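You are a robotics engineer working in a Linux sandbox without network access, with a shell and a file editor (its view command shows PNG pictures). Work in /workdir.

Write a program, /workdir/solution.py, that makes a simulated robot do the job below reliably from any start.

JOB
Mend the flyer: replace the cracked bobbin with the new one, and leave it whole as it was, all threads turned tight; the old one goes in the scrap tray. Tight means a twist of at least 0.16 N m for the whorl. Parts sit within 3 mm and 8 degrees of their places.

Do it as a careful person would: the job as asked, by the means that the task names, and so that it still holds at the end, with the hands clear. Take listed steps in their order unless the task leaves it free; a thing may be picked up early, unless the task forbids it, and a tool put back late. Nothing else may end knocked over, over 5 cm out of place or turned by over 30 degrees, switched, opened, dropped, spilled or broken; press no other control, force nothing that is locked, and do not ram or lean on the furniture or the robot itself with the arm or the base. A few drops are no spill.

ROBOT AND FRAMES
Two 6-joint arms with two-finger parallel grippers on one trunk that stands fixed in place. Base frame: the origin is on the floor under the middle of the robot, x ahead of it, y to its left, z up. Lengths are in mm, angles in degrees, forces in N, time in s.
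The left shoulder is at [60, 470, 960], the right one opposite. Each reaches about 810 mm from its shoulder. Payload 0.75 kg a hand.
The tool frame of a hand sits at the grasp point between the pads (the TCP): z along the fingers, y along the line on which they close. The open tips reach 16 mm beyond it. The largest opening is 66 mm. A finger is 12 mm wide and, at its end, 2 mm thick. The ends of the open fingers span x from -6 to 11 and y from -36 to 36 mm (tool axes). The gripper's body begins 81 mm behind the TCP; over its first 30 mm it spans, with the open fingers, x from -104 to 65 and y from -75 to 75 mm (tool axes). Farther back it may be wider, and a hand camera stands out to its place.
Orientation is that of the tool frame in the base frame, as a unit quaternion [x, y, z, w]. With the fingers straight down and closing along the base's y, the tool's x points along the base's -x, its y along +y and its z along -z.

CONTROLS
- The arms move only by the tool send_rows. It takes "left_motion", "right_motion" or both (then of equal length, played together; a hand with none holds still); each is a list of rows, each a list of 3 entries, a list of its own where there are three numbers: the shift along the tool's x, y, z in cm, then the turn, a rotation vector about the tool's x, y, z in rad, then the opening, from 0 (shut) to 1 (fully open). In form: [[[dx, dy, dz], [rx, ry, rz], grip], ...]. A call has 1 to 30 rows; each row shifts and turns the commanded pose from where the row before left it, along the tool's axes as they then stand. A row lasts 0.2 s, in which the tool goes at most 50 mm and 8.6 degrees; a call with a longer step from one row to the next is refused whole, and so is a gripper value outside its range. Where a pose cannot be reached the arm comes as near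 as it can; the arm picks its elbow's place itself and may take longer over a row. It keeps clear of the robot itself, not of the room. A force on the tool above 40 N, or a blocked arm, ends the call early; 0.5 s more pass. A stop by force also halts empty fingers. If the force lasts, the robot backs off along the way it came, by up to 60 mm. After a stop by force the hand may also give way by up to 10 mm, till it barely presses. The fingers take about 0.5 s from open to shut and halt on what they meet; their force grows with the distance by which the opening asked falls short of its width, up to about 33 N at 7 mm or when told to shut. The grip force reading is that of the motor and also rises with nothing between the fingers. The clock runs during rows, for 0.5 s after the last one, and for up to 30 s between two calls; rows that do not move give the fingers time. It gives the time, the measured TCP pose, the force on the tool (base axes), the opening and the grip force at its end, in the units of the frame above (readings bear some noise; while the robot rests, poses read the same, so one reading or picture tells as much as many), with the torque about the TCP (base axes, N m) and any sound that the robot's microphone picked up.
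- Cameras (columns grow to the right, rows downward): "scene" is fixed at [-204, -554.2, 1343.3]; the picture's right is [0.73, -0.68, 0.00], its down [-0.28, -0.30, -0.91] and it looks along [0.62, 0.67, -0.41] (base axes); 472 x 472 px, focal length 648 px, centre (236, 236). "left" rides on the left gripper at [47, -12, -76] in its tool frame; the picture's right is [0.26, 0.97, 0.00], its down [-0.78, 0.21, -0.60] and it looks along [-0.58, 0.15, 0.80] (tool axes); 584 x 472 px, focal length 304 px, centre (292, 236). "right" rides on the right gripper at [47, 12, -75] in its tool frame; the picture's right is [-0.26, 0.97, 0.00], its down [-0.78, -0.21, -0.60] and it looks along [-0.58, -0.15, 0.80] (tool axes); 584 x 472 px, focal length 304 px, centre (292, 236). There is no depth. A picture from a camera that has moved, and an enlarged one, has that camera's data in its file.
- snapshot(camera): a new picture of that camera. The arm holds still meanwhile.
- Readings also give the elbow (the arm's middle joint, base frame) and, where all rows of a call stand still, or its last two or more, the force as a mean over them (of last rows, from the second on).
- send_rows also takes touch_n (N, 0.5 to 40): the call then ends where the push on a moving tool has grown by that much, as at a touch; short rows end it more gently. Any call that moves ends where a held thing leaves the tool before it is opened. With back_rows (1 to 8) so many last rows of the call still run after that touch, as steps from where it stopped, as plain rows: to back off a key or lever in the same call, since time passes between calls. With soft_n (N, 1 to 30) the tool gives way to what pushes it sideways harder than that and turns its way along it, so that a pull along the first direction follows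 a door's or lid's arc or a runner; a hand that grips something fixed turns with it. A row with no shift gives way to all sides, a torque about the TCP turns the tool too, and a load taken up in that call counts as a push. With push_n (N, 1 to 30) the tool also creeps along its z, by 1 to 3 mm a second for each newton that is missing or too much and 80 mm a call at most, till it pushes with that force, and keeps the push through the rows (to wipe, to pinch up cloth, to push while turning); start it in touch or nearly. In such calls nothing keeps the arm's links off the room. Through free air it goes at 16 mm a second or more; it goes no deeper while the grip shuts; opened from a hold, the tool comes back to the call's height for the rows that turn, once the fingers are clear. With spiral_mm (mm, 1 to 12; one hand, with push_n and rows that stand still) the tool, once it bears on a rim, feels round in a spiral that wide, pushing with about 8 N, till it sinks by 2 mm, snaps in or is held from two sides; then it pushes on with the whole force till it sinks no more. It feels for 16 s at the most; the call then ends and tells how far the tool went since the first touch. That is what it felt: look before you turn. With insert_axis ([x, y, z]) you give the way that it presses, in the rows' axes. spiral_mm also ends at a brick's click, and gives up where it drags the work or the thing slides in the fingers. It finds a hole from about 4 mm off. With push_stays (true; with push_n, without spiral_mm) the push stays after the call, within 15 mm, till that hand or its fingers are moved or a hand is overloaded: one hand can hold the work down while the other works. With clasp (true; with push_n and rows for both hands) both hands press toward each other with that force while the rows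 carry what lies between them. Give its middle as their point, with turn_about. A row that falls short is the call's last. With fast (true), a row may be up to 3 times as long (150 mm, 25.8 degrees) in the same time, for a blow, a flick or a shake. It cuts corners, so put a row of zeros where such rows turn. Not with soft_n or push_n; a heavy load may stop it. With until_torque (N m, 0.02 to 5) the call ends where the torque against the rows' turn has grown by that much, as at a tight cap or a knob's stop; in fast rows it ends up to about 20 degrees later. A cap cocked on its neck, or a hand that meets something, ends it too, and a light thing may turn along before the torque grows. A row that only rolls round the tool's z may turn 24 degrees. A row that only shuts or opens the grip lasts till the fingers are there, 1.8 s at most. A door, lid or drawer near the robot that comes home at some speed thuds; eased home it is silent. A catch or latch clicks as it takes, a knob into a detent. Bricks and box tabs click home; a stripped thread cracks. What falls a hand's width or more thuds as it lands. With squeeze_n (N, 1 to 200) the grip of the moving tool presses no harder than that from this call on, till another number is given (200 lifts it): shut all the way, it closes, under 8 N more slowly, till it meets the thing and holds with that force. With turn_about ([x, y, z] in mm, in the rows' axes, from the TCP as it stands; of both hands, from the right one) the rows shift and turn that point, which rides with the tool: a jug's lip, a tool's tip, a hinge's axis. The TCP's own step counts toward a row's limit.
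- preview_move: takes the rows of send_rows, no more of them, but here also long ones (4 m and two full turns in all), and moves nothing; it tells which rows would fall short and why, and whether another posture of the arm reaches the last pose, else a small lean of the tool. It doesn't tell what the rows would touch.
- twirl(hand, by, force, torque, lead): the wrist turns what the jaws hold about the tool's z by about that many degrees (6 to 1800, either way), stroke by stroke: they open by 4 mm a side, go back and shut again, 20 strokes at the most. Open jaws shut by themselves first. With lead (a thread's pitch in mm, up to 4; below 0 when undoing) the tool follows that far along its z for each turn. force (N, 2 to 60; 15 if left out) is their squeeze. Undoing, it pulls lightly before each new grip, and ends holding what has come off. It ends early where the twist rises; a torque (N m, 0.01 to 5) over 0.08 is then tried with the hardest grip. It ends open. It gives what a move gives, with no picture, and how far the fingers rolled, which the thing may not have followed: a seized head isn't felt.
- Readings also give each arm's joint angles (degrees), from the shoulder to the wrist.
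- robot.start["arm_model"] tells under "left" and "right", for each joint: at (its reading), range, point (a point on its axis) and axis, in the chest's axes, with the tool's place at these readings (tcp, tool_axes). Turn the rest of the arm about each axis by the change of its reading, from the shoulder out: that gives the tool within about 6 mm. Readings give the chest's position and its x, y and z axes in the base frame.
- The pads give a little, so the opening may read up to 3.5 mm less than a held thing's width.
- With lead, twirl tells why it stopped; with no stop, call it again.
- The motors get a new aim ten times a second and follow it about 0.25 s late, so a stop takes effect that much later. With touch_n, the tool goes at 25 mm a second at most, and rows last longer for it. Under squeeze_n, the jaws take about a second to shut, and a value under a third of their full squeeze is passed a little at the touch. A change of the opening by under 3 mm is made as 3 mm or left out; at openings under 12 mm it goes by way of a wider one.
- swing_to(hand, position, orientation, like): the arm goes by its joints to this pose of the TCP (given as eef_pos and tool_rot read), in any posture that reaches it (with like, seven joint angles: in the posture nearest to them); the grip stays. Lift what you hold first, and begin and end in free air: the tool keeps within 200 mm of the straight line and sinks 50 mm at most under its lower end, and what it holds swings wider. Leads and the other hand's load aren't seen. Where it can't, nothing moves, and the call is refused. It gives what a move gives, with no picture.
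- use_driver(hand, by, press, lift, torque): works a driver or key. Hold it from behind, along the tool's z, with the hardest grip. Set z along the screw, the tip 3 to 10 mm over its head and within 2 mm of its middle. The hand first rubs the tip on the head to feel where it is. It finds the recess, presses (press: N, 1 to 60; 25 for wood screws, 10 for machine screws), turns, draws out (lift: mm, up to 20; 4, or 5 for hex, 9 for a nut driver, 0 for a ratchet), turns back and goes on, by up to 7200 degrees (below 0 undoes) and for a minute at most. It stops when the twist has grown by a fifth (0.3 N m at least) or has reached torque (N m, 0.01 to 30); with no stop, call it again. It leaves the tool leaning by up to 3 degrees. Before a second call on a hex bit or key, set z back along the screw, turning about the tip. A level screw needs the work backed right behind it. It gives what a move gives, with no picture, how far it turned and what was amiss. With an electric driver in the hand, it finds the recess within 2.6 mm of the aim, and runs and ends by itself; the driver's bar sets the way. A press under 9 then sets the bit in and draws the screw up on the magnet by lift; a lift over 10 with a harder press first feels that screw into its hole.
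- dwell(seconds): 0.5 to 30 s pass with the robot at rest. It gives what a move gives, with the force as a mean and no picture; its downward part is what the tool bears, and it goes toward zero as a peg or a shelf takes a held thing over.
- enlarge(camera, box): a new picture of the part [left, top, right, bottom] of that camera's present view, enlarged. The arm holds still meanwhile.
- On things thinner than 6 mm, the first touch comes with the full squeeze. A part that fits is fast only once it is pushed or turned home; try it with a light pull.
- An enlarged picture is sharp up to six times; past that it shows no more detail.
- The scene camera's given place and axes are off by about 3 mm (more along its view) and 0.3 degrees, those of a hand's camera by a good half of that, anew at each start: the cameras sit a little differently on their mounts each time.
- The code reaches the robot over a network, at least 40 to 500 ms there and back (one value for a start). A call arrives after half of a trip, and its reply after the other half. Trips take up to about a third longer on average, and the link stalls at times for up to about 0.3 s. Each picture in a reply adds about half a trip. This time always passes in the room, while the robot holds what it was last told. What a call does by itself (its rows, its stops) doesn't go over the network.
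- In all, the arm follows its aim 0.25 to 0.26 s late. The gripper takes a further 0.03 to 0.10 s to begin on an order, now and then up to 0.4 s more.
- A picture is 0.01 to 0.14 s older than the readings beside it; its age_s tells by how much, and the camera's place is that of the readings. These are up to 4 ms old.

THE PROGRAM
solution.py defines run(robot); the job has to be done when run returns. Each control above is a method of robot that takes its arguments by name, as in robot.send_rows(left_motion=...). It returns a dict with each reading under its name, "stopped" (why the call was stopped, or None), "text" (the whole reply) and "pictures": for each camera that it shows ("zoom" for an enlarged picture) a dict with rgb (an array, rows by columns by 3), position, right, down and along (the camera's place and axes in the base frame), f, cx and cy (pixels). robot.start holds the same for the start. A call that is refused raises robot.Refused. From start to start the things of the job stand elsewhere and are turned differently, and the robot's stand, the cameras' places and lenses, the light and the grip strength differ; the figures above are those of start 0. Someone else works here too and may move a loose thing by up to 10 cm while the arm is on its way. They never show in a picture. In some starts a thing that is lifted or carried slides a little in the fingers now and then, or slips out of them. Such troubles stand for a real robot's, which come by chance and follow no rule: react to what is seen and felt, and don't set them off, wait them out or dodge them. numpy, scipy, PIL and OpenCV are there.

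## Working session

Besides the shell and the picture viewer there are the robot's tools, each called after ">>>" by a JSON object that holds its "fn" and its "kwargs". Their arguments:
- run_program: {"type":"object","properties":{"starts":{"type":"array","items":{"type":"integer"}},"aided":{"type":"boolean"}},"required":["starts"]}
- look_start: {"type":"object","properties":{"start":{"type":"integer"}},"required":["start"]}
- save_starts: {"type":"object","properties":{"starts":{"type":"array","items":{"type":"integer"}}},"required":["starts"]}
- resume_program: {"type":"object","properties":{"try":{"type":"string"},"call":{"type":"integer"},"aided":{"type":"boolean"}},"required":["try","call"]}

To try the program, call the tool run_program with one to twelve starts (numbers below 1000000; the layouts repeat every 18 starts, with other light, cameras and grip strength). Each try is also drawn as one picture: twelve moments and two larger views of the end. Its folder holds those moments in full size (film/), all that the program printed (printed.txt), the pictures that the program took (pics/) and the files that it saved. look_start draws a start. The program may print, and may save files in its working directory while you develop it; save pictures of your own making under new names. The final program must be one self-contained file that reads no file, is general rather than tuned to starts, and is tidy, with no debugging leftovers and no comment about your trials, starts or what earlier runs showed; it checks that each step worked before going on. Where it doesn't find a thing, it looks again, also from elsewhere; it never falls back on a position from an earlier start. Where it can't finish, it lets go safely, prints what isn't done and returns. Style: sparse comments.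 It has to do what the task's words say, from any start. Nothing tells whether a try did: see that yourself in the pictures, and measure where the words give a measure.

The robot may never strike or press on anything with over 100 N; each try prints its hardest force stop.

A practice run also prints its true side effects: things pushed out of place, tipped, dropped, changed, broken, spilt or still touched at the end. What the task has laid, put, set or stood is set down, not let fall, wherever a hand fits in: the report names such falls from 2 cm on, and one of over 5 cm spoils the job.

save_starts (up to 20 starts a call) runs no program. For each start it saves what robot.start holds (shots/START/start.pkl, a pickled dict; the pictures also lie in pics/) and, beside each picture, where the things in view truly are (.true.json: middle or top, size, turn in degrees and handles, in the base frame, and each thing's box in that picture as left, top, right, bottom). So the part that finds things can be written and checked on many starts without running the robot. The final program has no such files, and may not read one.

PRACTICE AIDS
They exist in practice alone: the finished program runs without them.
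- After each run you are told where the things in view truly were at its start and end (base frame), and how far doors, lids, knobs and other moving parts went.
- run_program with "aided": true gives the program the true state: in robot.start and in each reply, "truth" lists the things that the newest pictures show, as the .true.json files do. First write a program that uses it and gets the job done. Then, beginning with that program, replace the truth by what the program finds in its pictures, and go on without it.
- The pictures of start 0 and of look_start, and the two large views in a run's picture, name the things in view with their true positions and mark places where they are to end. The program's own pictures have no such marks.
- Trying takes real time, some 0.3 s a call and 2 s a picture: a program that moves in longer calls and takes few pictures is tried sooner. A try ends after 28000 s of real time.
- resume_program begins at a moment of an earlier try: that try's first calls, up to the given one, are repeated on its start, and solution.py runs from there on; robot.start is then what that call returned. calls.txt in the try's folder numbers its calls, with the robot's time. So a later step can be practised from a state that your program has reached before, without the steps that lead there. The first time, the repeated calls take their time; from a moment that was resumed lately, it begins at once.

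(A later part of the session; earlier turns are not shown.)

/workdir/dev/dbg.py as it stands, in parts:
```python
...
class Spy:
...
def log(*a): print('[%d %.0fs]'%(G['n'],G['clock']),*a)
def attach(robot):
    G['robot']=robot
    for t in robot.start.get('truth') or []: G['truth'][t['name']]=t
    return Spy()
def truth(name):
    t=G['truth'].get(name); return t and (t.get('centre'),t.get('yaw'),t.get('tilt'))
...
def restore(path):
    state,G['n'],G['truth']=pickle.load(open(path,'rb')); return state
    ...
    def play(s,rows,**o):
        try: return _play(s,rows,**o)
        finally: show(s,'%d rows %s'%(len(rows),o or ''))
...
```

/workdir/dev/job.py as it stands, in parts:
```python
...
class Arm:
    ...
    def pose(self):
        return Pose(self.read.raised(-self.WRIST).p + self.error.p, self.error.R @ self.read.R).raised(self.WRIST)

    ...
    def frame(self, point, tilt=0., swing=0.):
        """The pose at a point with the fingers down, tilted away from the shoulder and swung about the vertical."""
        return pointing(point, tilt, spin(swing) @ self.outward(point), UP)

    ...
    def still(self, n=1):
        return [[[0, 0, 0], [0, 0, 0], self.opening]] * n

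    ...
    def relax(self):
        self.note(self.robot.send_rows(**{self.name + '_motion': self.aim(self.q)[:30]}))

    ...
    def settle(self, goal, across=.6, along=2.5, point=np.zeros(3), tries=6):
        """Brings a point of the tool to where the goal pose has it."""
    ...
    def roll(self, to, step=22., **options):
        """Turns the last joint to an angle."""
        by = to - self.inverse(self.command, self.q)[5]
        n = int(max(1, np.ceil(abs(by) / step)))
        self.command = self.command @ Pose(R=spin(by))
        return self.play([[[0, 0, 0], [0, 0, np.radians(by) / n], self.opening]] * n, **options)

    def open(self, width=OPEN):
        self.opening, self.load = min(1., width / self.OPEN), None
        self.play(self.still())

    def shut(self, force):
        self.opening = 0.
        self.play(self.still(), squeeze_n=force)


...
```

>>> {"fn": "resume_program", "kwargs": {"try": "021_start3", "call": 35, "aided": true}}

```text
start 3: the program ran to its end; ended at 172 s after 70 calls; force stops 0; side effects: flyer whorl is still touched; picture: runs/022_start3/film.png
truly, at the start (base frame, mm): new bobbin middle [514.0, 253.0, 830.0], turned 18.0 degrees; leather collar middle [430.0, 60.0, 945.0], turned -90.0 degrees; whorl middle [430.0, 60.0, 963.0], turned -90.0 degrees; cracked bobbin middle [430.0, 60.0, 888.0], turned -90.0 degrees; scrap tray inside top [415.0, -105.0, 784.0], turned -90.0 degrees; scrap tray middle [415.0, -105.0, 795.0], turned -90.0 degrees; cake of yarn middle [480.0, -285.0, 807.0], turned -90.0 degrees; woven place mat middle [510.0, 374.0, 781.0], its own corners [[661.0, 318.0, 781.0], [660.0, 320.0, 783.0], [362.0, 322.0, 783.0], [361.0, 321.0, 781.0]], 52% lying open
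truly, at the end (base frame, mm): new bobbin middle [514.0, 253.0, 830.0], turned 18.0 degrees; leather collar middle [430.0, 60.0, 945.0], turned -90.0 degrees; whorl middle [430.0, 60.0, 964.0], turned -71.0 degrees; cracked bobbin middle [430.0, 60.0, 888.0], turned -90.0 degrees; scrap tray inside top [415.0, -105.0, 784.0], turned -90.0 degrees; scrap tray middle [415.0, -105.0, 795.0], turned -90.0 degrees; yarn winder crank middle [650.0, -165.0, 882.0], turned to 0.0 degrees (shut 0.0, open 360.0); fourth handwork table drawer middle [500.0, 171.0, 655.0], slid to 0.0 (shut 0.0, open 340.0); cone of yarn middle [710.0, 240.0, 871.0], turned -90.0 degrees; cake of yarn middle [440.0, -405.0, 807.0], turned -90.0 degrees; woven place mat middle [510.0, 374.0, 781.0], its own corners [[661.0, 318.0, 781.0], [660.0, 320.0, 783.0], [362.0, 322.0, 783.0], [361.0, 321.0, 781.0]], 52% lying open; fifth handwork table drawer middle [501.0, -135.0, 655.0], slid to 0.0 (shut 0.0, open 340.0); cake of yarn middle [480.0, -285.0, 807.0], turned -90.0 degrees
truly, parts that move: fourth handwork table drawer slides from 0 (shut) to 340 (open) mm: 0 at the start, 0 to 0 on the way, 0 at the end; yarn winder crank turns from 0 (shut) to 360 (open) degrees: 0 at the start, 0 to 0 on the way, 0 at the end; fifth handwork table drawer slides from 0 (shut) to 340 (open) mm: 0 at the start, 0 to 0 on the way, 0 at the end
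[430.0, 60.0, 965.0], 64.0, 0) 44.1
[313 142s] to 24 q5 24.69 tw -0.07 ([430.0, 60.0, 965.0], 58.0, 0) 44.1
[314 143s] to 30 q5 30.62 tw -0.07 ([430.0, 60.0, 964.0], 52.0, 0) 44.1
[315 144s] to 36 q5 36.66 tw -0.10 ([430.0, 60.0, 964.0], 46.0, 0) 44.1
[316 146s] to 42 q5 42.84 tw -0.08 ([430.0, 60.0, 964.0], 40.0, 0) 44.1
[317 147s] to 48 q5 48.69 tw -0.07 ([430.0, 60.0, 964.0], 34.0, 0) 44.1
[318 149s] to 54 q5 54.71 tw -0.10 ([430.0, 60.0, 964.0], 28.0, 0) 44.1
[319 150s] to 60 q5 60.68 tw -0.05 ([430.0, 60.0, 964.0], 22.0, 0) 44.1
[320 151s] to 66 q5 66.70 tw -0.04 ([430.0, 60.0, 964.0], 16.0, 0) 44.1
[321 153s] to 72 q5 72.60 tw -0.08 ([430.0, 60.0, 964.0], 11.0, 0) 44.1
[322 154s] to 78 q5 78.70 tw -0.09 ([430.0, 60.0, 964.0], 5.0, 0) 44.1
[323 155s] to 84 q5 84.56 tw -0.03 ([430.0, 60.0, 964.0], -1.0, 0) 44.1
[324 157s] to 90 q5 90.63 tw -0.07 ([430.0, 60.0, 964.0], -5.0, 0) 44.1
[325 158s] to 96 q5 96.72 tw -0.06 ([430.0, 60.0, 964.0], -11.0, 0) 44.1
[326 160s] to 102 q5 102.59 tw -0.06 ([430.0, 60.0, 964.0], -17.0, 0) 44.1
[327 161s] to 108 q5 108.74 tw -0.04 ([430.0, 60.0, 964.0], -23.0, 0) 44.1
[328 162s] to 114 q5 114.68 tw -0.04 ([430.0, 60.0, 964.0], -29.0, 0) 44.1
[329 164s] to 120 q5 120.69 tw -0.07 ([430.0, 60.0, 964.0], -35.0, 0) 44.1
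[330 165s] to 126 q5 126.43 tw -0.06 ([430.0, 60.0, 964.0], -41.0, 0) 44.1
[331 166s] to 132 q5 132.73 tw -0.05 ([430.0, 60.0, 964.0], -47.0, 0) 44.1
[332 168s] to 138 q5 138.57 tw -0.10 ([430.0, 60.0, 964.0], -53.0, 0) 44.1
[333 169s] to 144 q5 144.65 tw -0.02 ([430.0, 60.0, 964.0], -59.0, 0) 44.1
[334 170s] to 150 q5 150.53 tw -0.04 ([430.0, 60.0, 964.0], -65.0, 0) 44.1
[335 172s] to 156 q5 156.69 tw -0.07 ([430.0, 60.0, 964.0], -71.0, 0) 44.1
[335 172s] clock: 171.8
left_eef_pos: [435.2, 65.1, 961.8]
left_tool_rot: [0.978, -0.208, -0.02, -0.029]
left_force: [-0.8, 0.5, -0.7]
left_ft_torque: [0.06, -0.06, 0.06]
left_grip_width: 44.1
left_grip_force: 16.1
left_joint angles: [47.7, 51.1, 0.0, 27.5, -1.5, 105.1, -156.6]
left_elbow: [242.0, 270.1, 1102.1]
right_eef_pos: [299.7, -399.9, 1132.4]
right_tool_rot: [-0.142, 0.99, -0.001, 0.002]
right_force: [0.7, 0.3, -0.1]
right_ft_torque: [0.01, -0.03, 0.01]
right_grip_width: 65.9
right_grip_force: 0.1
right_joint angles: [16.4, -19.3, 0.0, 95.9, -0.1, 103.2, 0.0]
right_elbow: [18.8, -482.0, 1263.1]
left joints allow a turn about the tool's z of: [10.0, -330.0]
chest position: [0.2, 0.1, 960.2]
chest axes: [[1.0, 0.0, -0.0001], [0.0, 1.0, 0.0], [0.0001, 0.0, 1.0]]
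```

>>> {"fn": "resume_program", "kwargs": {"try": "021_start3", "call": 265, "aided": true}}

```text
start 3: the program ran to its end; ended at 540 s after 56 calls; force stops 0; side effects: flyer whorl is still touched; picture: runs/023_start3/film.png
truly, at the start (base frame, mm): new bobbin middle [514.0, 253.0, 830.0], turned 18.0 degrees; leather collar middle [430.0, 60.0, 945.0], turned -90.0 degrees; whorl middle [430.0, 60.0, 963.0], turned -90.0 degrees; cracked bobbin middle [430.0, 60.0, 888.0], turned -90.0 degrees; scrap tray inside top [415.0, -105.0, 784.0], turned -90.0 degrees; scrap tray middle [415.0, -105.0, 795.0], turned -90.0 degrees; cake of yarn middle [480.0, -285.0, 807.0], turned -90.0 degrees; woven place mat middle [510.0, 374.0, 781.0], its own corners [[661.0, 318.0, 781.0], [660.0, 320.0, 783.0], [362.0, 322.0, 783.0], [361.0, 321.0, 781.0]], 52% lying open
truly, at the end (base frame, mm): new bobbin middle [429.0, 60.0, 888.0], turned -3.0 degrees; leather collar middle [431.0, 60.0, 945.0], turned -81.0 degrees; whorl middle [430.0, 60.0, 963.0], turned 92.0 degrees; cracked bobbin middle [421.0, -113.0, 834.0], turned -100.0 degrees; scrap tray inside top [415.0, -105.0, 784.0], turned -90.0 degrees; scrap tray middle [415.0, -105.0, 795.0], turned -90.0 degrees; yarn winder crank middle [650.0, -165.0, 882.0], turned to 0.0 degrees (shut 0.0, open 360.0); fourth handwork table drawer middle [500.0, 171.0, 655.0], slid to 0.0 (shut 0.0, open 340.0); cone of yarn middle [710.0, 240.0, 871.0], turned -90.0 degrees; cake of yarn middle [440.0, -405.0, 807.0], turned -90.0 degrees; woven place mat middle [510.0, 374.0, 781.0], its own corners [[661.0, 318.0, 781.0], [660.0, 320.0, 783.0], [363.0, 321.0, 783.0], [362.0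, 320.0, 781.0]], 52% lying open; fifth handwork table drawer middle [501.0, -135.0, 655.0], slid to 0.0 (shut 0.0, open 340.0); cake of yarn middle [480.0, -285.0, 807.0], turned -90.0 degrees
truly, parts that move: yarn winder crank turns from 0 (shut) to 360 (open) degrees: 0 at the start, 0 to 0 on the way, 0 at the end; fourth handwork table drawer slides from 0 (shut) to 340 (open) mm: 0 at the start, 0 to 0 on the way, 0 at the end; fifth handwork table drawer slides from 0 (shut) to 340 (open) mm: 0 at the start, 0 to 0 on the way, 0 at the end
.05 ([430.0, 60.0, 963.0], -146.0, 0) 44.9
[299 511s] to -42 q5 -42.75 tw -0.05 ([430.0, 60.0, 963.0], -152.0, 0) 44.9
[300 512s] to -36 q5 -36.76 tw -0.06 ([430.0, 60.0, 963.0], -158.0, 0) 44.9
[301 514s] to -30 q5 -30.75 tw -0.08 ([430.0, 60.0, 963.0], -164.0, 0) 44.9
[302 515s] to -24 q5 -24.68 tw -0.02 ([430.0, 60.0, 963.0], -170.0, 0) 44.9
[303 516s] to -18 q5 -18.90 tw -0.07 ([430.0, 60.0, 963.0], -176.0, 0) 44.9
[304 517s] to -12 q5 -12.69 tw -0.04 ([430.0, 60.0, 963.0], 178.0, 0) 44.9
[305 518s] to -6 q5 -6.87 tw -0.07 ([430.0, 60.0, 963.0], 172.0, 0) 44.9
[306 520s] to 0 q5 -0.78 tw -0.05 ([430.0, 60.0, 963.0], 166.0, 0) 44.9
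[307 521s] to 6 q5 5.55 tw -0.04 ([430.0, 60.0, 963.0], 160.0, 0) 44.9
[308 522s] to 12 q5 11.24 tw -0.08 ([430.0, 60.0, 963.0], 154.0, 0) 44.9
[309 523s] to 18 q5 17.09 tw -0.04 ([430.0, 60.0, 963.0], 149.0, 0) 44.9
[310 525s] to 24 q5 23.28 tw -0.06 ([430.0, 60.0, 963.0], 142.0, 0) 44.9
[311 526s] to 30 q5 29.44 tw -0.09 ([430.0, 60.0, 963.0], 136.0, 0) 44.9
[312 528s] to 36 q5 35.06 tw -0.03 ([430.0, 60.0, 963.0], 131.0, 0) 44.9
[313 529s] to 42 q5 41.07 tw -0.08 ([430.0, 60.0, 963.0], 125.0, 0) 44.9
[314 530s] to 48 q5 47.34 tw -0.04 ([430.0, 60.0, 963.0], 119.0, 0) 44.9
[315 532s] to 54 q5 53.37 tw -0.07 ([430.0, 60.0, 963.0], 112.0, 0) 44.9
[316 533s] to 60 q5 58.98 tw -0.08 ([430.0, 60.0, 963.0], 107.0, 0) 44.9
[317 534s] to 66 q5 64.92 tw -0.18 ([430.0, 60.0, 963.0], 101.0, 0) 44.9
[318 536s] to 72 q5 70.58 tw -0.25 ([430.0, 60.0, 963.0], 96.0, 0) 44.9
[319 537s] to 78 q5 77.25 tw -0.14 ([430.0, 60.0, 963.0], 94.0, 0) 44.1
[320 538s] to 84 q5 82.82 tw -0.20 ([430.0, 60.0, 963.0], 94.0, 0) 44.1
[321 540s] to 90 q5 88.43 tw -0.31 ([430.0, 60.0, 963.0], 92.0, 0) 43.7
[321 540s] clock: 539.9
left_eef_pos: [435.2, 67.8, 959.1]
left_tool_rot: [0.926, 0.378, 0.0, -0.024]
left_force: [2.3, -2.7, -0.1]
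left_ft_torque: [0.09, 0.12, 0.31]
left_grip_width: 43.7
left_grip_force: 14.3
left_joint angles: [47.4, 47.5, 0.0, 34.8, -1.0, 100.2, -88.4]
left_elbow: [237.0, 278.1, 1119.0]
right_eef_pos: [305.5, -402.1, 1128.8]
right_tool_rot: [-0.184, 0.982, -0.036, 0.032]
right_force: [0.4, -0.3, -0.2]
right_ft_torque: [0.0, -0.01, -0.03]
right_grip_width: 65.9
right_grip_force: 0.1
right_joint angles: [19.1, -20.5, 0.0, 97.8, -4.7, 99.6, -3.0]
right_elbow: [13.8, -486.0, 1262.1]
left joints allow a turn about the tool's z of: [80.0, -260.0]
chest position: [0.1, 0.1, 960.2]
chest axes: [[1.0, 0.0, 0.0], [0.0, 1.0, 0.0], [0.0, 0.0, 1.0]]
```

```bash
cd /workdir; cat runs/023_start3/printed.txt | cut -c1-200 | head -80; tail -3 runs/021_start3/calls.txt
```

```text
[270 468s] shut left p [433.92  60.71 966.3 ] q [  47.66   47.7    33.72   -1.16  101.07 -159.95] lag [ 0.08  0.72 -1.52 -0.01  0.91  0.31] F [-3.4  3.5 -0.7] w 44.5 tw -0.03
[271 472s] roll left p [433.92  60.31 965.49] q [ 47.69  48.04  33.25  -1.21 101.35  98.95] lag [ 0.06  0.47 -1.19 -0.03  0.73  1.05] F [-7.3  5.9 -3. ] w 44.5 tw -0.05
[271 472s] ([430.0, 60.0, 964.0], -34.0, 0)
[280 489s] shut left p [434.53  59.61 962.58] q [  47.59   47.53   34.77   -0.86   99.89 -160.67] lag [ 0.1  -0.09 -0.71 -0.15  0.65  0.35] F [-2.7  2.  -2.2] w 44.9 tw -0.02
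[280 489s] CHECKPOINT near
[281 490s] to -150 q5 -150.80 tw -0.05 ([430.0, 60.0, 964.0], -44.0, 0) 44.9
[282 491s] to -144 q5 -144.48 tw -0.06 ([430.0, 60.0, 964.0], -50.0, 0) 44.9
[283 492s] to -138 q5 -138.90 tw -0.04 ([430.0, 60.0, 964.0], -56.0, 0) 44.9
[284 494s] to -132 q5 -132.82 tw -0.05 ([430.0, 60.0, 964.0], -62.0, 0) 44.9
[285 495s] to -126 q5 -126.91 tw -0.06 ([430.0, 60.0, 963.0], -68.0, 0) 44.9
[286 496s] to -120 q5 -120.72 tw -0.05 ([430.0, 60.0, 963.0], -74.0, 0) 44.9
[287 497s] to -114 q5 -114.86 tw -0.06 ([430.0, 60.0, 963.0], -80.0, 0) 44.9
[288 498s] to -108 q5 -108.80 tw -0.03 ([430.0, 60.0, 963.0], -86.0, 0) 44.9
[289 500s] to -102 q5 -102.80 tw -0.07 ([430.0, 60.0, 963.0], -92.0, 0) 44.9
[290 501s] to -96 q5 -96.66 tw -0.04 ([430.0, 60.0, 963.0], -98.0, 0) 44.9
[291 502s] to -90 q5 -90.80 tw -0.07 ([430.0, 60.0, 963.0], -104.0, 0) 44.9
[292 503s] to -84 q5 -84.93 tw -0.07 ([430.0, 60.0, 963.0], -110.0, 0) 44.9
[293 504s] to -78 q5 -78.58 tw -0.05 ([430.0, 60.0, 963.0], -116.0, 0) 44.9
[294 506s] to -72 q5 -72.79 tw -0.03 ([430.0, 60.0, 963.0], -122.0, 0) 44.9
[295 507s] to -66 q5 -66.58 tw -0.03 ([430.0, 60.0, 963.0], -128.0, 0) 44.9
[296 508s] to -60 q5 -60.78 tw -0.04 ([430.0, 60.0, 963.0], -134.0, 0) 44.9
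[297 509s] to -54 q5 -54.80 tw -0.02 ([430.0, 60.0, 963.0], -140.0, 0) 44.9
[298 510s] to -48 q5 -48.84 tw -0.05 ([430.0, 60.0, 963.0], -146.0, 0) 44.9
[299 511s] to -42 q5 -42.75 tw -0.05 ([430.0, 60.0, 963.0], -152.0, 0) 44.9
[300 512s] to -36 q5 -36.76 tw -0.06 ([430.0, 60.0, 963.0], -158.0, 0) 44.9
[301 514s] to -30 q5 -30.75 tw -0.08 ([430.0, 60.0, 963.0], -164.0, 0) 44.9
[302 515s] to -24 q5 -24.68 tw -0.02 ([430.0, 60.0, 963.0], -170.0, 0) 44.9
[303 516s] to -18 q5 -18.90 tw -0.07 ([430.0, 60.0, 963.0], -176.0, 0) 44.9
[304 517s] to -12 q5 -12.69 tw -0.04 ([430.0, 60.0, 963.0], 178.0, 0) 44.9
[305 518s] to -6 q5 -6.87 tw -0.07 ([430.0, 60.0, 963.0], 172.0, 0) 44.9
[306 520s] to 0 q5 -0.78 tw -0.05 ([430.0, 60.0, 963.0], 166.0, 0) 44.9
[307 521s] to 6 q5 5.55 tw -0.04 ([430.0, 60.0, 963.0], 160.0, 0) 44.9
[308 522s] to 12 q5 11.24 tw -0.08 ([430.0, 60.0, 963.0], 154.0, 0) 44.9
[309 523s] to 18 q5 17.09 tw -0.04 ([430.0, 60.0, 963.0], 149.0, 0) 44.9
[310 525s] to 24 q5 23.28 tw -0.06 ([430.0, 60.0, 963.0], 142.0, 0) 44.9
[311 526s] to 30 q5 29.44 tw -0.09 ([430.0, 60.0, 963.0], 136.0, 0) 44.9
[312 528s] to 36 q5 35.06 tw -0.03 ([430.0, 60.0, 963.0], 131.0, 0) 44.9
[313 529s] to 42 q5 41.07 tw -0.08 ([430.0, 60.0, 963.0], 125.0, 0) 44.9
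[314 530s] to 48 q5 47.34 tw -0.04 ([430.0, 60.0, 963.0], 119.0, 0) 44.9
[315 532s] to 54 q5 53.37 tw -0.07 ([430.0, 60.0, 963.0], 112.0, 0) 44.9
[316 533s] to 60 q5 58.98 tw -0.08 ([430.0, 60.0, 963.0], 107.0, 0) 44.9
[317 534s] to 66 q5 64.92 tw -0.18 ([430.0, 60.0, 963.0], 101.0, 0) 44.9
[318 536s] to 72 q5 70.58 tw -0.25 ([430.0, 60.0, 963.0], 96.0, 0) 44.9
[319 537s] to 78 q5 77.25 tw -0.14 ([430.0, 60.0, 963.0], 94.0, 0) 44.1
[320 538s] to 84 q5 82.82 tw -0.20 ([430.0, 60.0, 963.0], 94.0, 0) 44.1
[321 540s] to 90 q5 88.43 tw -0.31 ([430.0, 60.0, 963.0], 92.0, 0) 43.7
[321 540s] clock: 539.9
left_eef_pos: [435.2, 67.8, 959.1]
left_tool_rot: [0.926, 0.378, 0.0, -0.024]
left_force: [2.3, -2.7, -0.1]
left_ft_torque: [0.09, 0.12, 0.31]
left_grip_width: 43.7
left_grip_force: 14.3
left_joint angles: [47.4, 47.5, 0.0, 34.8, -1.0, 100.2, -88.4]
left_elbow: [237.0, 278.1, 1119.0]
right_eef_pos: [305.5, -402.1, 1128.8]
right_tool_rot: [-0.184, 0.982, -0.036, 0.032]
right_force: [0.4, -0.3, -0.2]
right_ft_torque: [0.0, -0.01, -0.03]
right_grip_width: 65.9
right_grip_force: 0.1
right_joint angles: [19.1, -20.5, 0.0, 97.8, -4.7, 99.6, -3.0]
right_elbow: [13.8, -486.0, 1262.1]
left joints allow a turn about the tool's z of: [80.0, -260.0]
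chest position: [0.1, 0.1, 960.2]
chest axes: [[1.0, 0.0, 0.0], [0.0, 1.0, 0.0], [0.0, 0.0, 1.0]]
263 454.4 s send_rows
264 457.2 s send_rows
265 458.3 s send_rows
```

```bash
cd /workdir; cat > solution.py <<'E'
import sys; sys.path.insert(0,'/workdir/dev')
from dbg import *
def run(robot):
    robot=attach(robot)
    J=restore('/workdir/runs/023_start3/ck_near.pkl'); arm=J.arms[0]
    arm.shut(200); arm.play(arm.still(3))
    arm.roll(48,16)
    for to in range(51,150,3):
        arm.roll(to,1.5); log('to',to,'q5 %.2f'%arm.q[5],'tw %.2f'%arm.twist,truth('whorl')[1],arm.width,arm.reply['left_grip_force'],arm.pose.p)
    arm.relax(); arm.open(60); log(truth('whorl'))
    arm.roll(100); arm.settle(arm.frame(J.flyer([0,0,127]),0,-100),.8,3); arm.shut(200)
    for to in range(98,60,-2):
        arm.roll(to,1); log('to',to,'q5 %.2f'%arm.q[5],'tw %.2f'%arm.twist,truth('whorl')[1],arm.width)
E
```

```text
(no output)
```

>>> {"fn": "resume_program", "kwargs": {"try": "023_start3", "call": 280, "aided": true}}

```text
start 3: the program ran to its end; ended at 582 s after 65 calls; force stops 0; side effects: flyer whorl is still touched; picture: runs/024_start3/film.png
truly, at the start (base frame, mm): new bobbin middle [514.0, 253.0, 830.0], turned 18.0 degrees; leather collar middle [430.0, 60.0, 945.0], turned -90.0 degrees; whorl middle [430.0, 60.0, 963.0], turned -90.0 degrees; cracked bobbin middle [430.0, 60.0, 888.0], turned -90.0 degrees; scrap tray inside top [415.0, -105.0, 784.0], turned -90.0 degrees; scrap tray middle [415.0, -105.0, 795.0], turned -90.0 degrees; cake of yarn middle [480.0, -285.0, 807.0], turned -90.0 degrees; woven place mat middle [510.0, 374.0, 781.0], its own corners [[661.0, 318.0, 781.0], [660.0, 320.0, 783.0], [362.0, 322.0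, 783.0], [361.0, 321.0, 781.0]], 52% lying open
truly, at the end (base frame, mm): new bobbin middle [429.0, 60.0, 888.0], turned -3.0 degrees; leather collar middle [431.0, 60.0, 945.0], turned -81.0 degrees; whorl middle [430.0, 60.0, 963.0], turned 116.0 degrees; cracked bobbin middle [421.0, -113.0, 834.0], turned -100.0 degrees; scrap tray inside top [415.0, -105.0, 784.0], turned -90.0 degrees; scrap tray middle [415.0, -105.0, 795.0], turned -90.0 degrees; yarn winder crank middle [650.0, -165.0, 882.0], turned to 0.0 degrees (shut 0.0, open 360.0); fourth handwork table drawer middle [500.0, 171.0, 655.0], slid to 0.0 (shut 0.0, open 340.0); cake of yarn middle [440.0, -405.0, 807.0], turned -90.0 degrees; cone of yarn middle [710.0, 240.0, 871.0], turned -90.0 degrees; woven place mat middle [510.0, 374.0, 781.0], its own corners [[661.0, 318.0, 781.0], [660.0, 320.0, 783.0], [363.0, 321.0, 783.0], [362.0, 320.0, 781.0]], 52% lying open; fifth handwork table drawer middle [501.0, -135.0, 655.0], slid to 0.0 (shut 0.0, open 340.0); cake of yarn middle [480.0, -285.0, 807.0], turned -90.0 degrees
truly, parts that move: yarn winder crank turns from 0 (shut) to 360 (open) degrees: 0 at the start, 0 to 0 on the way, 0 at the end; fourth handwork table drawer slides from 0 (shut) to 340 (open) mm: 0 at the start, 0 to 0 on the way, 0 at the end; fifth handwork table drawer slides from 0 (shut) to 340 (open) mm: 0 at the start, 0 to 0 on the way, 0 at the end
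 tw -0.10 86.0 44.5 24.3 [435.13  61.9  961.93]
[296 512s] to 87 q5 86.22 tw -0.13 86.0 44.1 23.3 [436.13  62.61 962.11]
[297 513s] to 90 q5 88.71 tw -0.26 86.0 43.7 22.5 [436.52  62.91 962.01]
[298 515s] to 93 q5 91.31 tw -0.31 85.0 43.7 22.8 [436.82  63.11 962.11]
[299 516s] to 96 q5 94.28 tw -0.33 83.0 43.7 22.6 [437.22  63.01 962.31]
[300 518s] to 99 q5 96.83 tw -0.39 82.0 43.7 22.3 [437.42  63.01 962.41]
[301 519s] to 102 q5 99.74 tw -0.37 82.0 43.7 22.6 [437.52  63.21 962.81]
[302 520s] to 105 q5 103.06 tw -0.40 82.0 43.7 22.8 [438.03  63.51 963.23]
[303 522s] to 108 q5 106.42 tw -0.28 82.0 43.3 21.4 [439.23  63.71 963.24]
[304 524s] to 111 q5 110.15 tw -0.13 82.0 42.5 24.6 [440.63  63.92 963.11]
[305 525s] to 114 q5 112.31 tw -0.31 82.0 42.1 23.9 [441.33  63.92 963.41]
[306 526s] to 117 q5 115.18 tw -0.39 82.0 41.7 22.6 [442.43  64.12 963.04]
[307 528s] to 120 q5 117.56 tw -0.57 82.0 41.7 22.4 [443.43  64.12 963.39]
[308 529s] to 123 q5 120.85 tw -0.47 82.0 41.3 22.1 [444.54  63.72 963.22]
[309 530s] to 126 q5 123.74 tw -0.45 82.0 41.3 21.9 [445.24  63.43 963.45]
[310 532s] to 129 q5 126.05 tw -0.66 82.0 41.3 22.3 [445.24  63.23 963.49]
[311 533s] to 132 q5 129.12 tw -0.61 82.0 40.6 24.9 [446.34  62.23 963.71]
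[312 535s] to 135 q5 132.01 tw -0.55 82.0 39.8 22.7 [447.24  61.63 963.95]
[313 536s] to 138 q5 135.47 tw -0.58 82.0 38.6 25.8 [448.45  60.64 963.83]
[314 538s] to 141 q5 138.86 tw -0.43 82.0 38.6 26.3 [447.75  60.14 963.95]
[315 539s] to 144 q5 140.55 tw -0.73 82.0 39.0 26.3 [447.35  59.84 964.15]
[316 541s] to 147 q5 143.05 tw -0.87 82.0 38.6 25.1 [447.45  59.34 964.28]
[318 543s] ([430.0, 60.0, 963.0], 82.0, 0)
[327 557s] to 98 q5 98.74 tw 0.18 82.0 43.7
[328 558s] to 96 q5 97.17 tw 0.24 82.0 43.7
[329 560s] to 94 q5 95.25 tw 0.32 83.0 43.7
[330 561s] to 92 q5 93.06 tw 0.29 85.0 43.7
[331 562s] to 90 q5 91.10 tw 0.30 87.0 43.7
[332 564s] to 88 q5 89.13 tw 0.36 89.0 43.7
[333 565s] to 86 q5 87.04 tw 0.20 91.0 43.7
[334 567s] to 84 q5 84.89 tw 0.25 93.0 43.7
[335 568s] to 82 q5 82.90 tw 0.23 95.0 43.7
[336 570s] to 80 q5 80.75 tw 0.21 97.0 43.7
[337 571s] to 78 q5 78.53 tw 0.18 100.0 43.7
[338 572s] to 76 q5 76.38 tw 0.16 102.0 43.7
[339 574s] to 74 q5 74.27 tw 0.14 104.0 43.7
[340 575s] to 72 q5 72.18 tw 0.11 106.0 43.7
[341 576s] to 70 q5 70.28 tw 0.08 108.0 43.7
[342 578s] to 68 q5 68.28 tw 0.08 110.0 43.7
[343 579s] to 66 q5 66.11 tw 0.07 112.0 43.7
[344 580s] to 64 q5 64.04 tw 0.04 114.0 43.7
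[345 582s] to 62 q5 61.96 tw 0.06 116.0 43.7
```

```bash
cd /workdir; cat runs/024_start3/printed.txt | cut -c1-200 | head -80
```

```text
[284 496s] to 51 q5 50.27 tw -0.02 115.0 44.9 25.5 [434.33  61.8  962.09]
[285 497s] to 54 q5 53.44 tw -0.07 112.0 44.9 25.2 [434.33  61.7  962.1 ]
[286 498s] to 57 q5 56.48 tw -0.07 109.0 44.9 25.5 [434.43  61.7  962.  ]
[287 500s] to 60 q5 59.09 tw -0.10 106.0 44.9 26.1 [434.32  61.9  961.88]
[288 501s] to 63 q5 61.95 tw -0.15 103.0 44.9 25.9 [434.42  61.9  961.88]
[289 502s] to 66 q5 64.92 tw -0.18 101.0 44.9 25.7 [434.43  61.9  961.9 ]
[290 504s] to 69 q5 67.76 tw -0.17 98.0 44.9 25.3 [434.53  61.9  961.89]
[291 505s] to 72 q5 70.83 tw -0.26 95.0 44.9 25.3 [434.53  61.8  961.91]
[292 506s] to 75 q5 73.69 tw -0.28 92.0 44.9 25.6 [434.53  61.8  961.81]
[293 508s] to 78 q5 76.29 tw -0.31 89.0 44.9 25.3 [434.53  61.8  961.91]
[294 509s] to 81 q5 79.25 tw -0.32 87.0 44.9 25.5 [434.53  61.8  961.81]
[295 511s] to 84 q5 83.01 tw -0.10 86.0 44.5 24.3 [435.13  61.9  961.93]
[296 512s] to 87 q5 86.22 tw -0.13 86.0 44.1 23.3 [436.13  62.61 962.11]
[297 513s] to 90 q5 88.71 tw -0.26 86.0 43.7 22.5 [436.52  62.91 962.01]
[298 515s] to 93 q5 91.31 tw -0.31 85.0 43.7 22.8 [436.82  63.11 962.11]
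[299 516s] to 96 q5 94.28 tw -0.33 83.0 43.7 22.6 [437.22  63.01 962.31]
[300 518s] to 99 q5 96.83 tw -0.39 82.0 43.7 22.3 [437.42  63.01 962.41]
[301 519s] to 102 q5 99.74 tw -0.37 82.0 43.7 22.6 [437.52  63.21 962.81]
[302 520s] to 105 q5 103.06 tw -0.40 82.0 43.7 22.8 [438.03  63.51 963.23]
[303 522s] to 108 q5 106.42 tw -0.28 82.0 43.3 21.4 [439.23  63.71 963.24]
[304 524s] to 111 q5 110.15 tw -0.13 82.0 42.5 24.6 [440.63  63.92 963.11]
[305 525s] to 114 q5 112.31 tw -0.31 82.0 42.1 23.9 [441.33  63.92 963.41]
[306 526s] to 117 q5 115.18 tw -0.39 82.0 41.7 22.6 [442.43  64.12 963.04]
[307 528s] to 120 q5 117.56 tw -0.57 82.0 41.7 22.4 [443.43  64.12 963.39]
[308 529s] to 123 q5 120.85 tw -0.47 82.0 41.3 22.1 [444.54  63.72 963.22]
[309 530s] to 126 q5 123.74 tw -0.45 82.0 41.3 21.9 [445.24  63.43 963.45]
[310 532s] to 129 q5 126.05 tw -0.66 82.0 41.3 22.3 [445.24  63.23 963.49]
[311 533s] to 132 q5 129.12 tw -0.61 82.0 40.6 24.9 [446.34  62.23 963.71]
[312 535s] to 135 q5 132.01 tw -0.55 82.0 39.8 22.7 [447.24  61.63 963.95]
[313 536s] to 138 q5 135.47 tw -0.58 82.0 38.6 25.8 [448.45  60.64 963.83]
[314 538s] to 141 q5 138.86 tw -0.43 82.0 38.6 26.3 [447.75  60.14 963.95]
[315 539s] to 144 q5 140.55 tw -0.73 82.0 39.0 26.3 [447.35  59.84 964.15]
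[316 541s] to 147 q5 143.05 tw -0.87 82.0 38.6 25.1 [447.45  59.34 964.28]
[318 543s] ([430.0, 60.0, 963.0], 82.0, 0)
[327 557s] to 98 q5 98.74 tw 0.18 82.0 43.7
[328 558s] to 96 q5 97.17 tw 0.24 82.0 43.7
[329 560s] to 94 q5 95.25 tw 0.32 83.0 43.7
[330 561s] to 92 q5 93.06 tw 0.29 85.0 43.7
[331 562s] to 90 q5 91.10 tw 0.30 87.0 43.7
[332 564s] to 88 q5 89.13 tw 0.36 89.0 43.7
[333 565s] to 86 q5 87.04 tw 0.20 91.0 43.7
[334 567s] to 84 q5 84.89 tw 0.25 93.0 43.7
[335 568s] to 82 q5 82.90 tw 0.23 95.0 43.7
[336 570s] to 80 q5 80.75 tw 0.21 97.0 43.7
[337 571s] to 78 q5 78.53 tw 0.18 100.0 43.7
[338 572s] to 76 q5 76.38 tw 0.16 102.0 43.7
[339 574s] to 74 q5 74.27 tw 0.14 104.0 43.7
[340 575s] to 72 q5 72.18 tw 0.11 106.0 43.7
[341 576s] to 70 q5 70.28 tw 0.08 108.0 43.7
[342 578s] to 68 q5 68.28 tw 0.08 110.0 43.7
[343 579s] to 66 q5 66.11 tw 0.07 112.0 43.7
[344 580s] to 64 q5 64.04 tw 0.04 114.0 43.7
[345 582s] to 62 q5 61.96 tw 0.06 116.0 43.7
```

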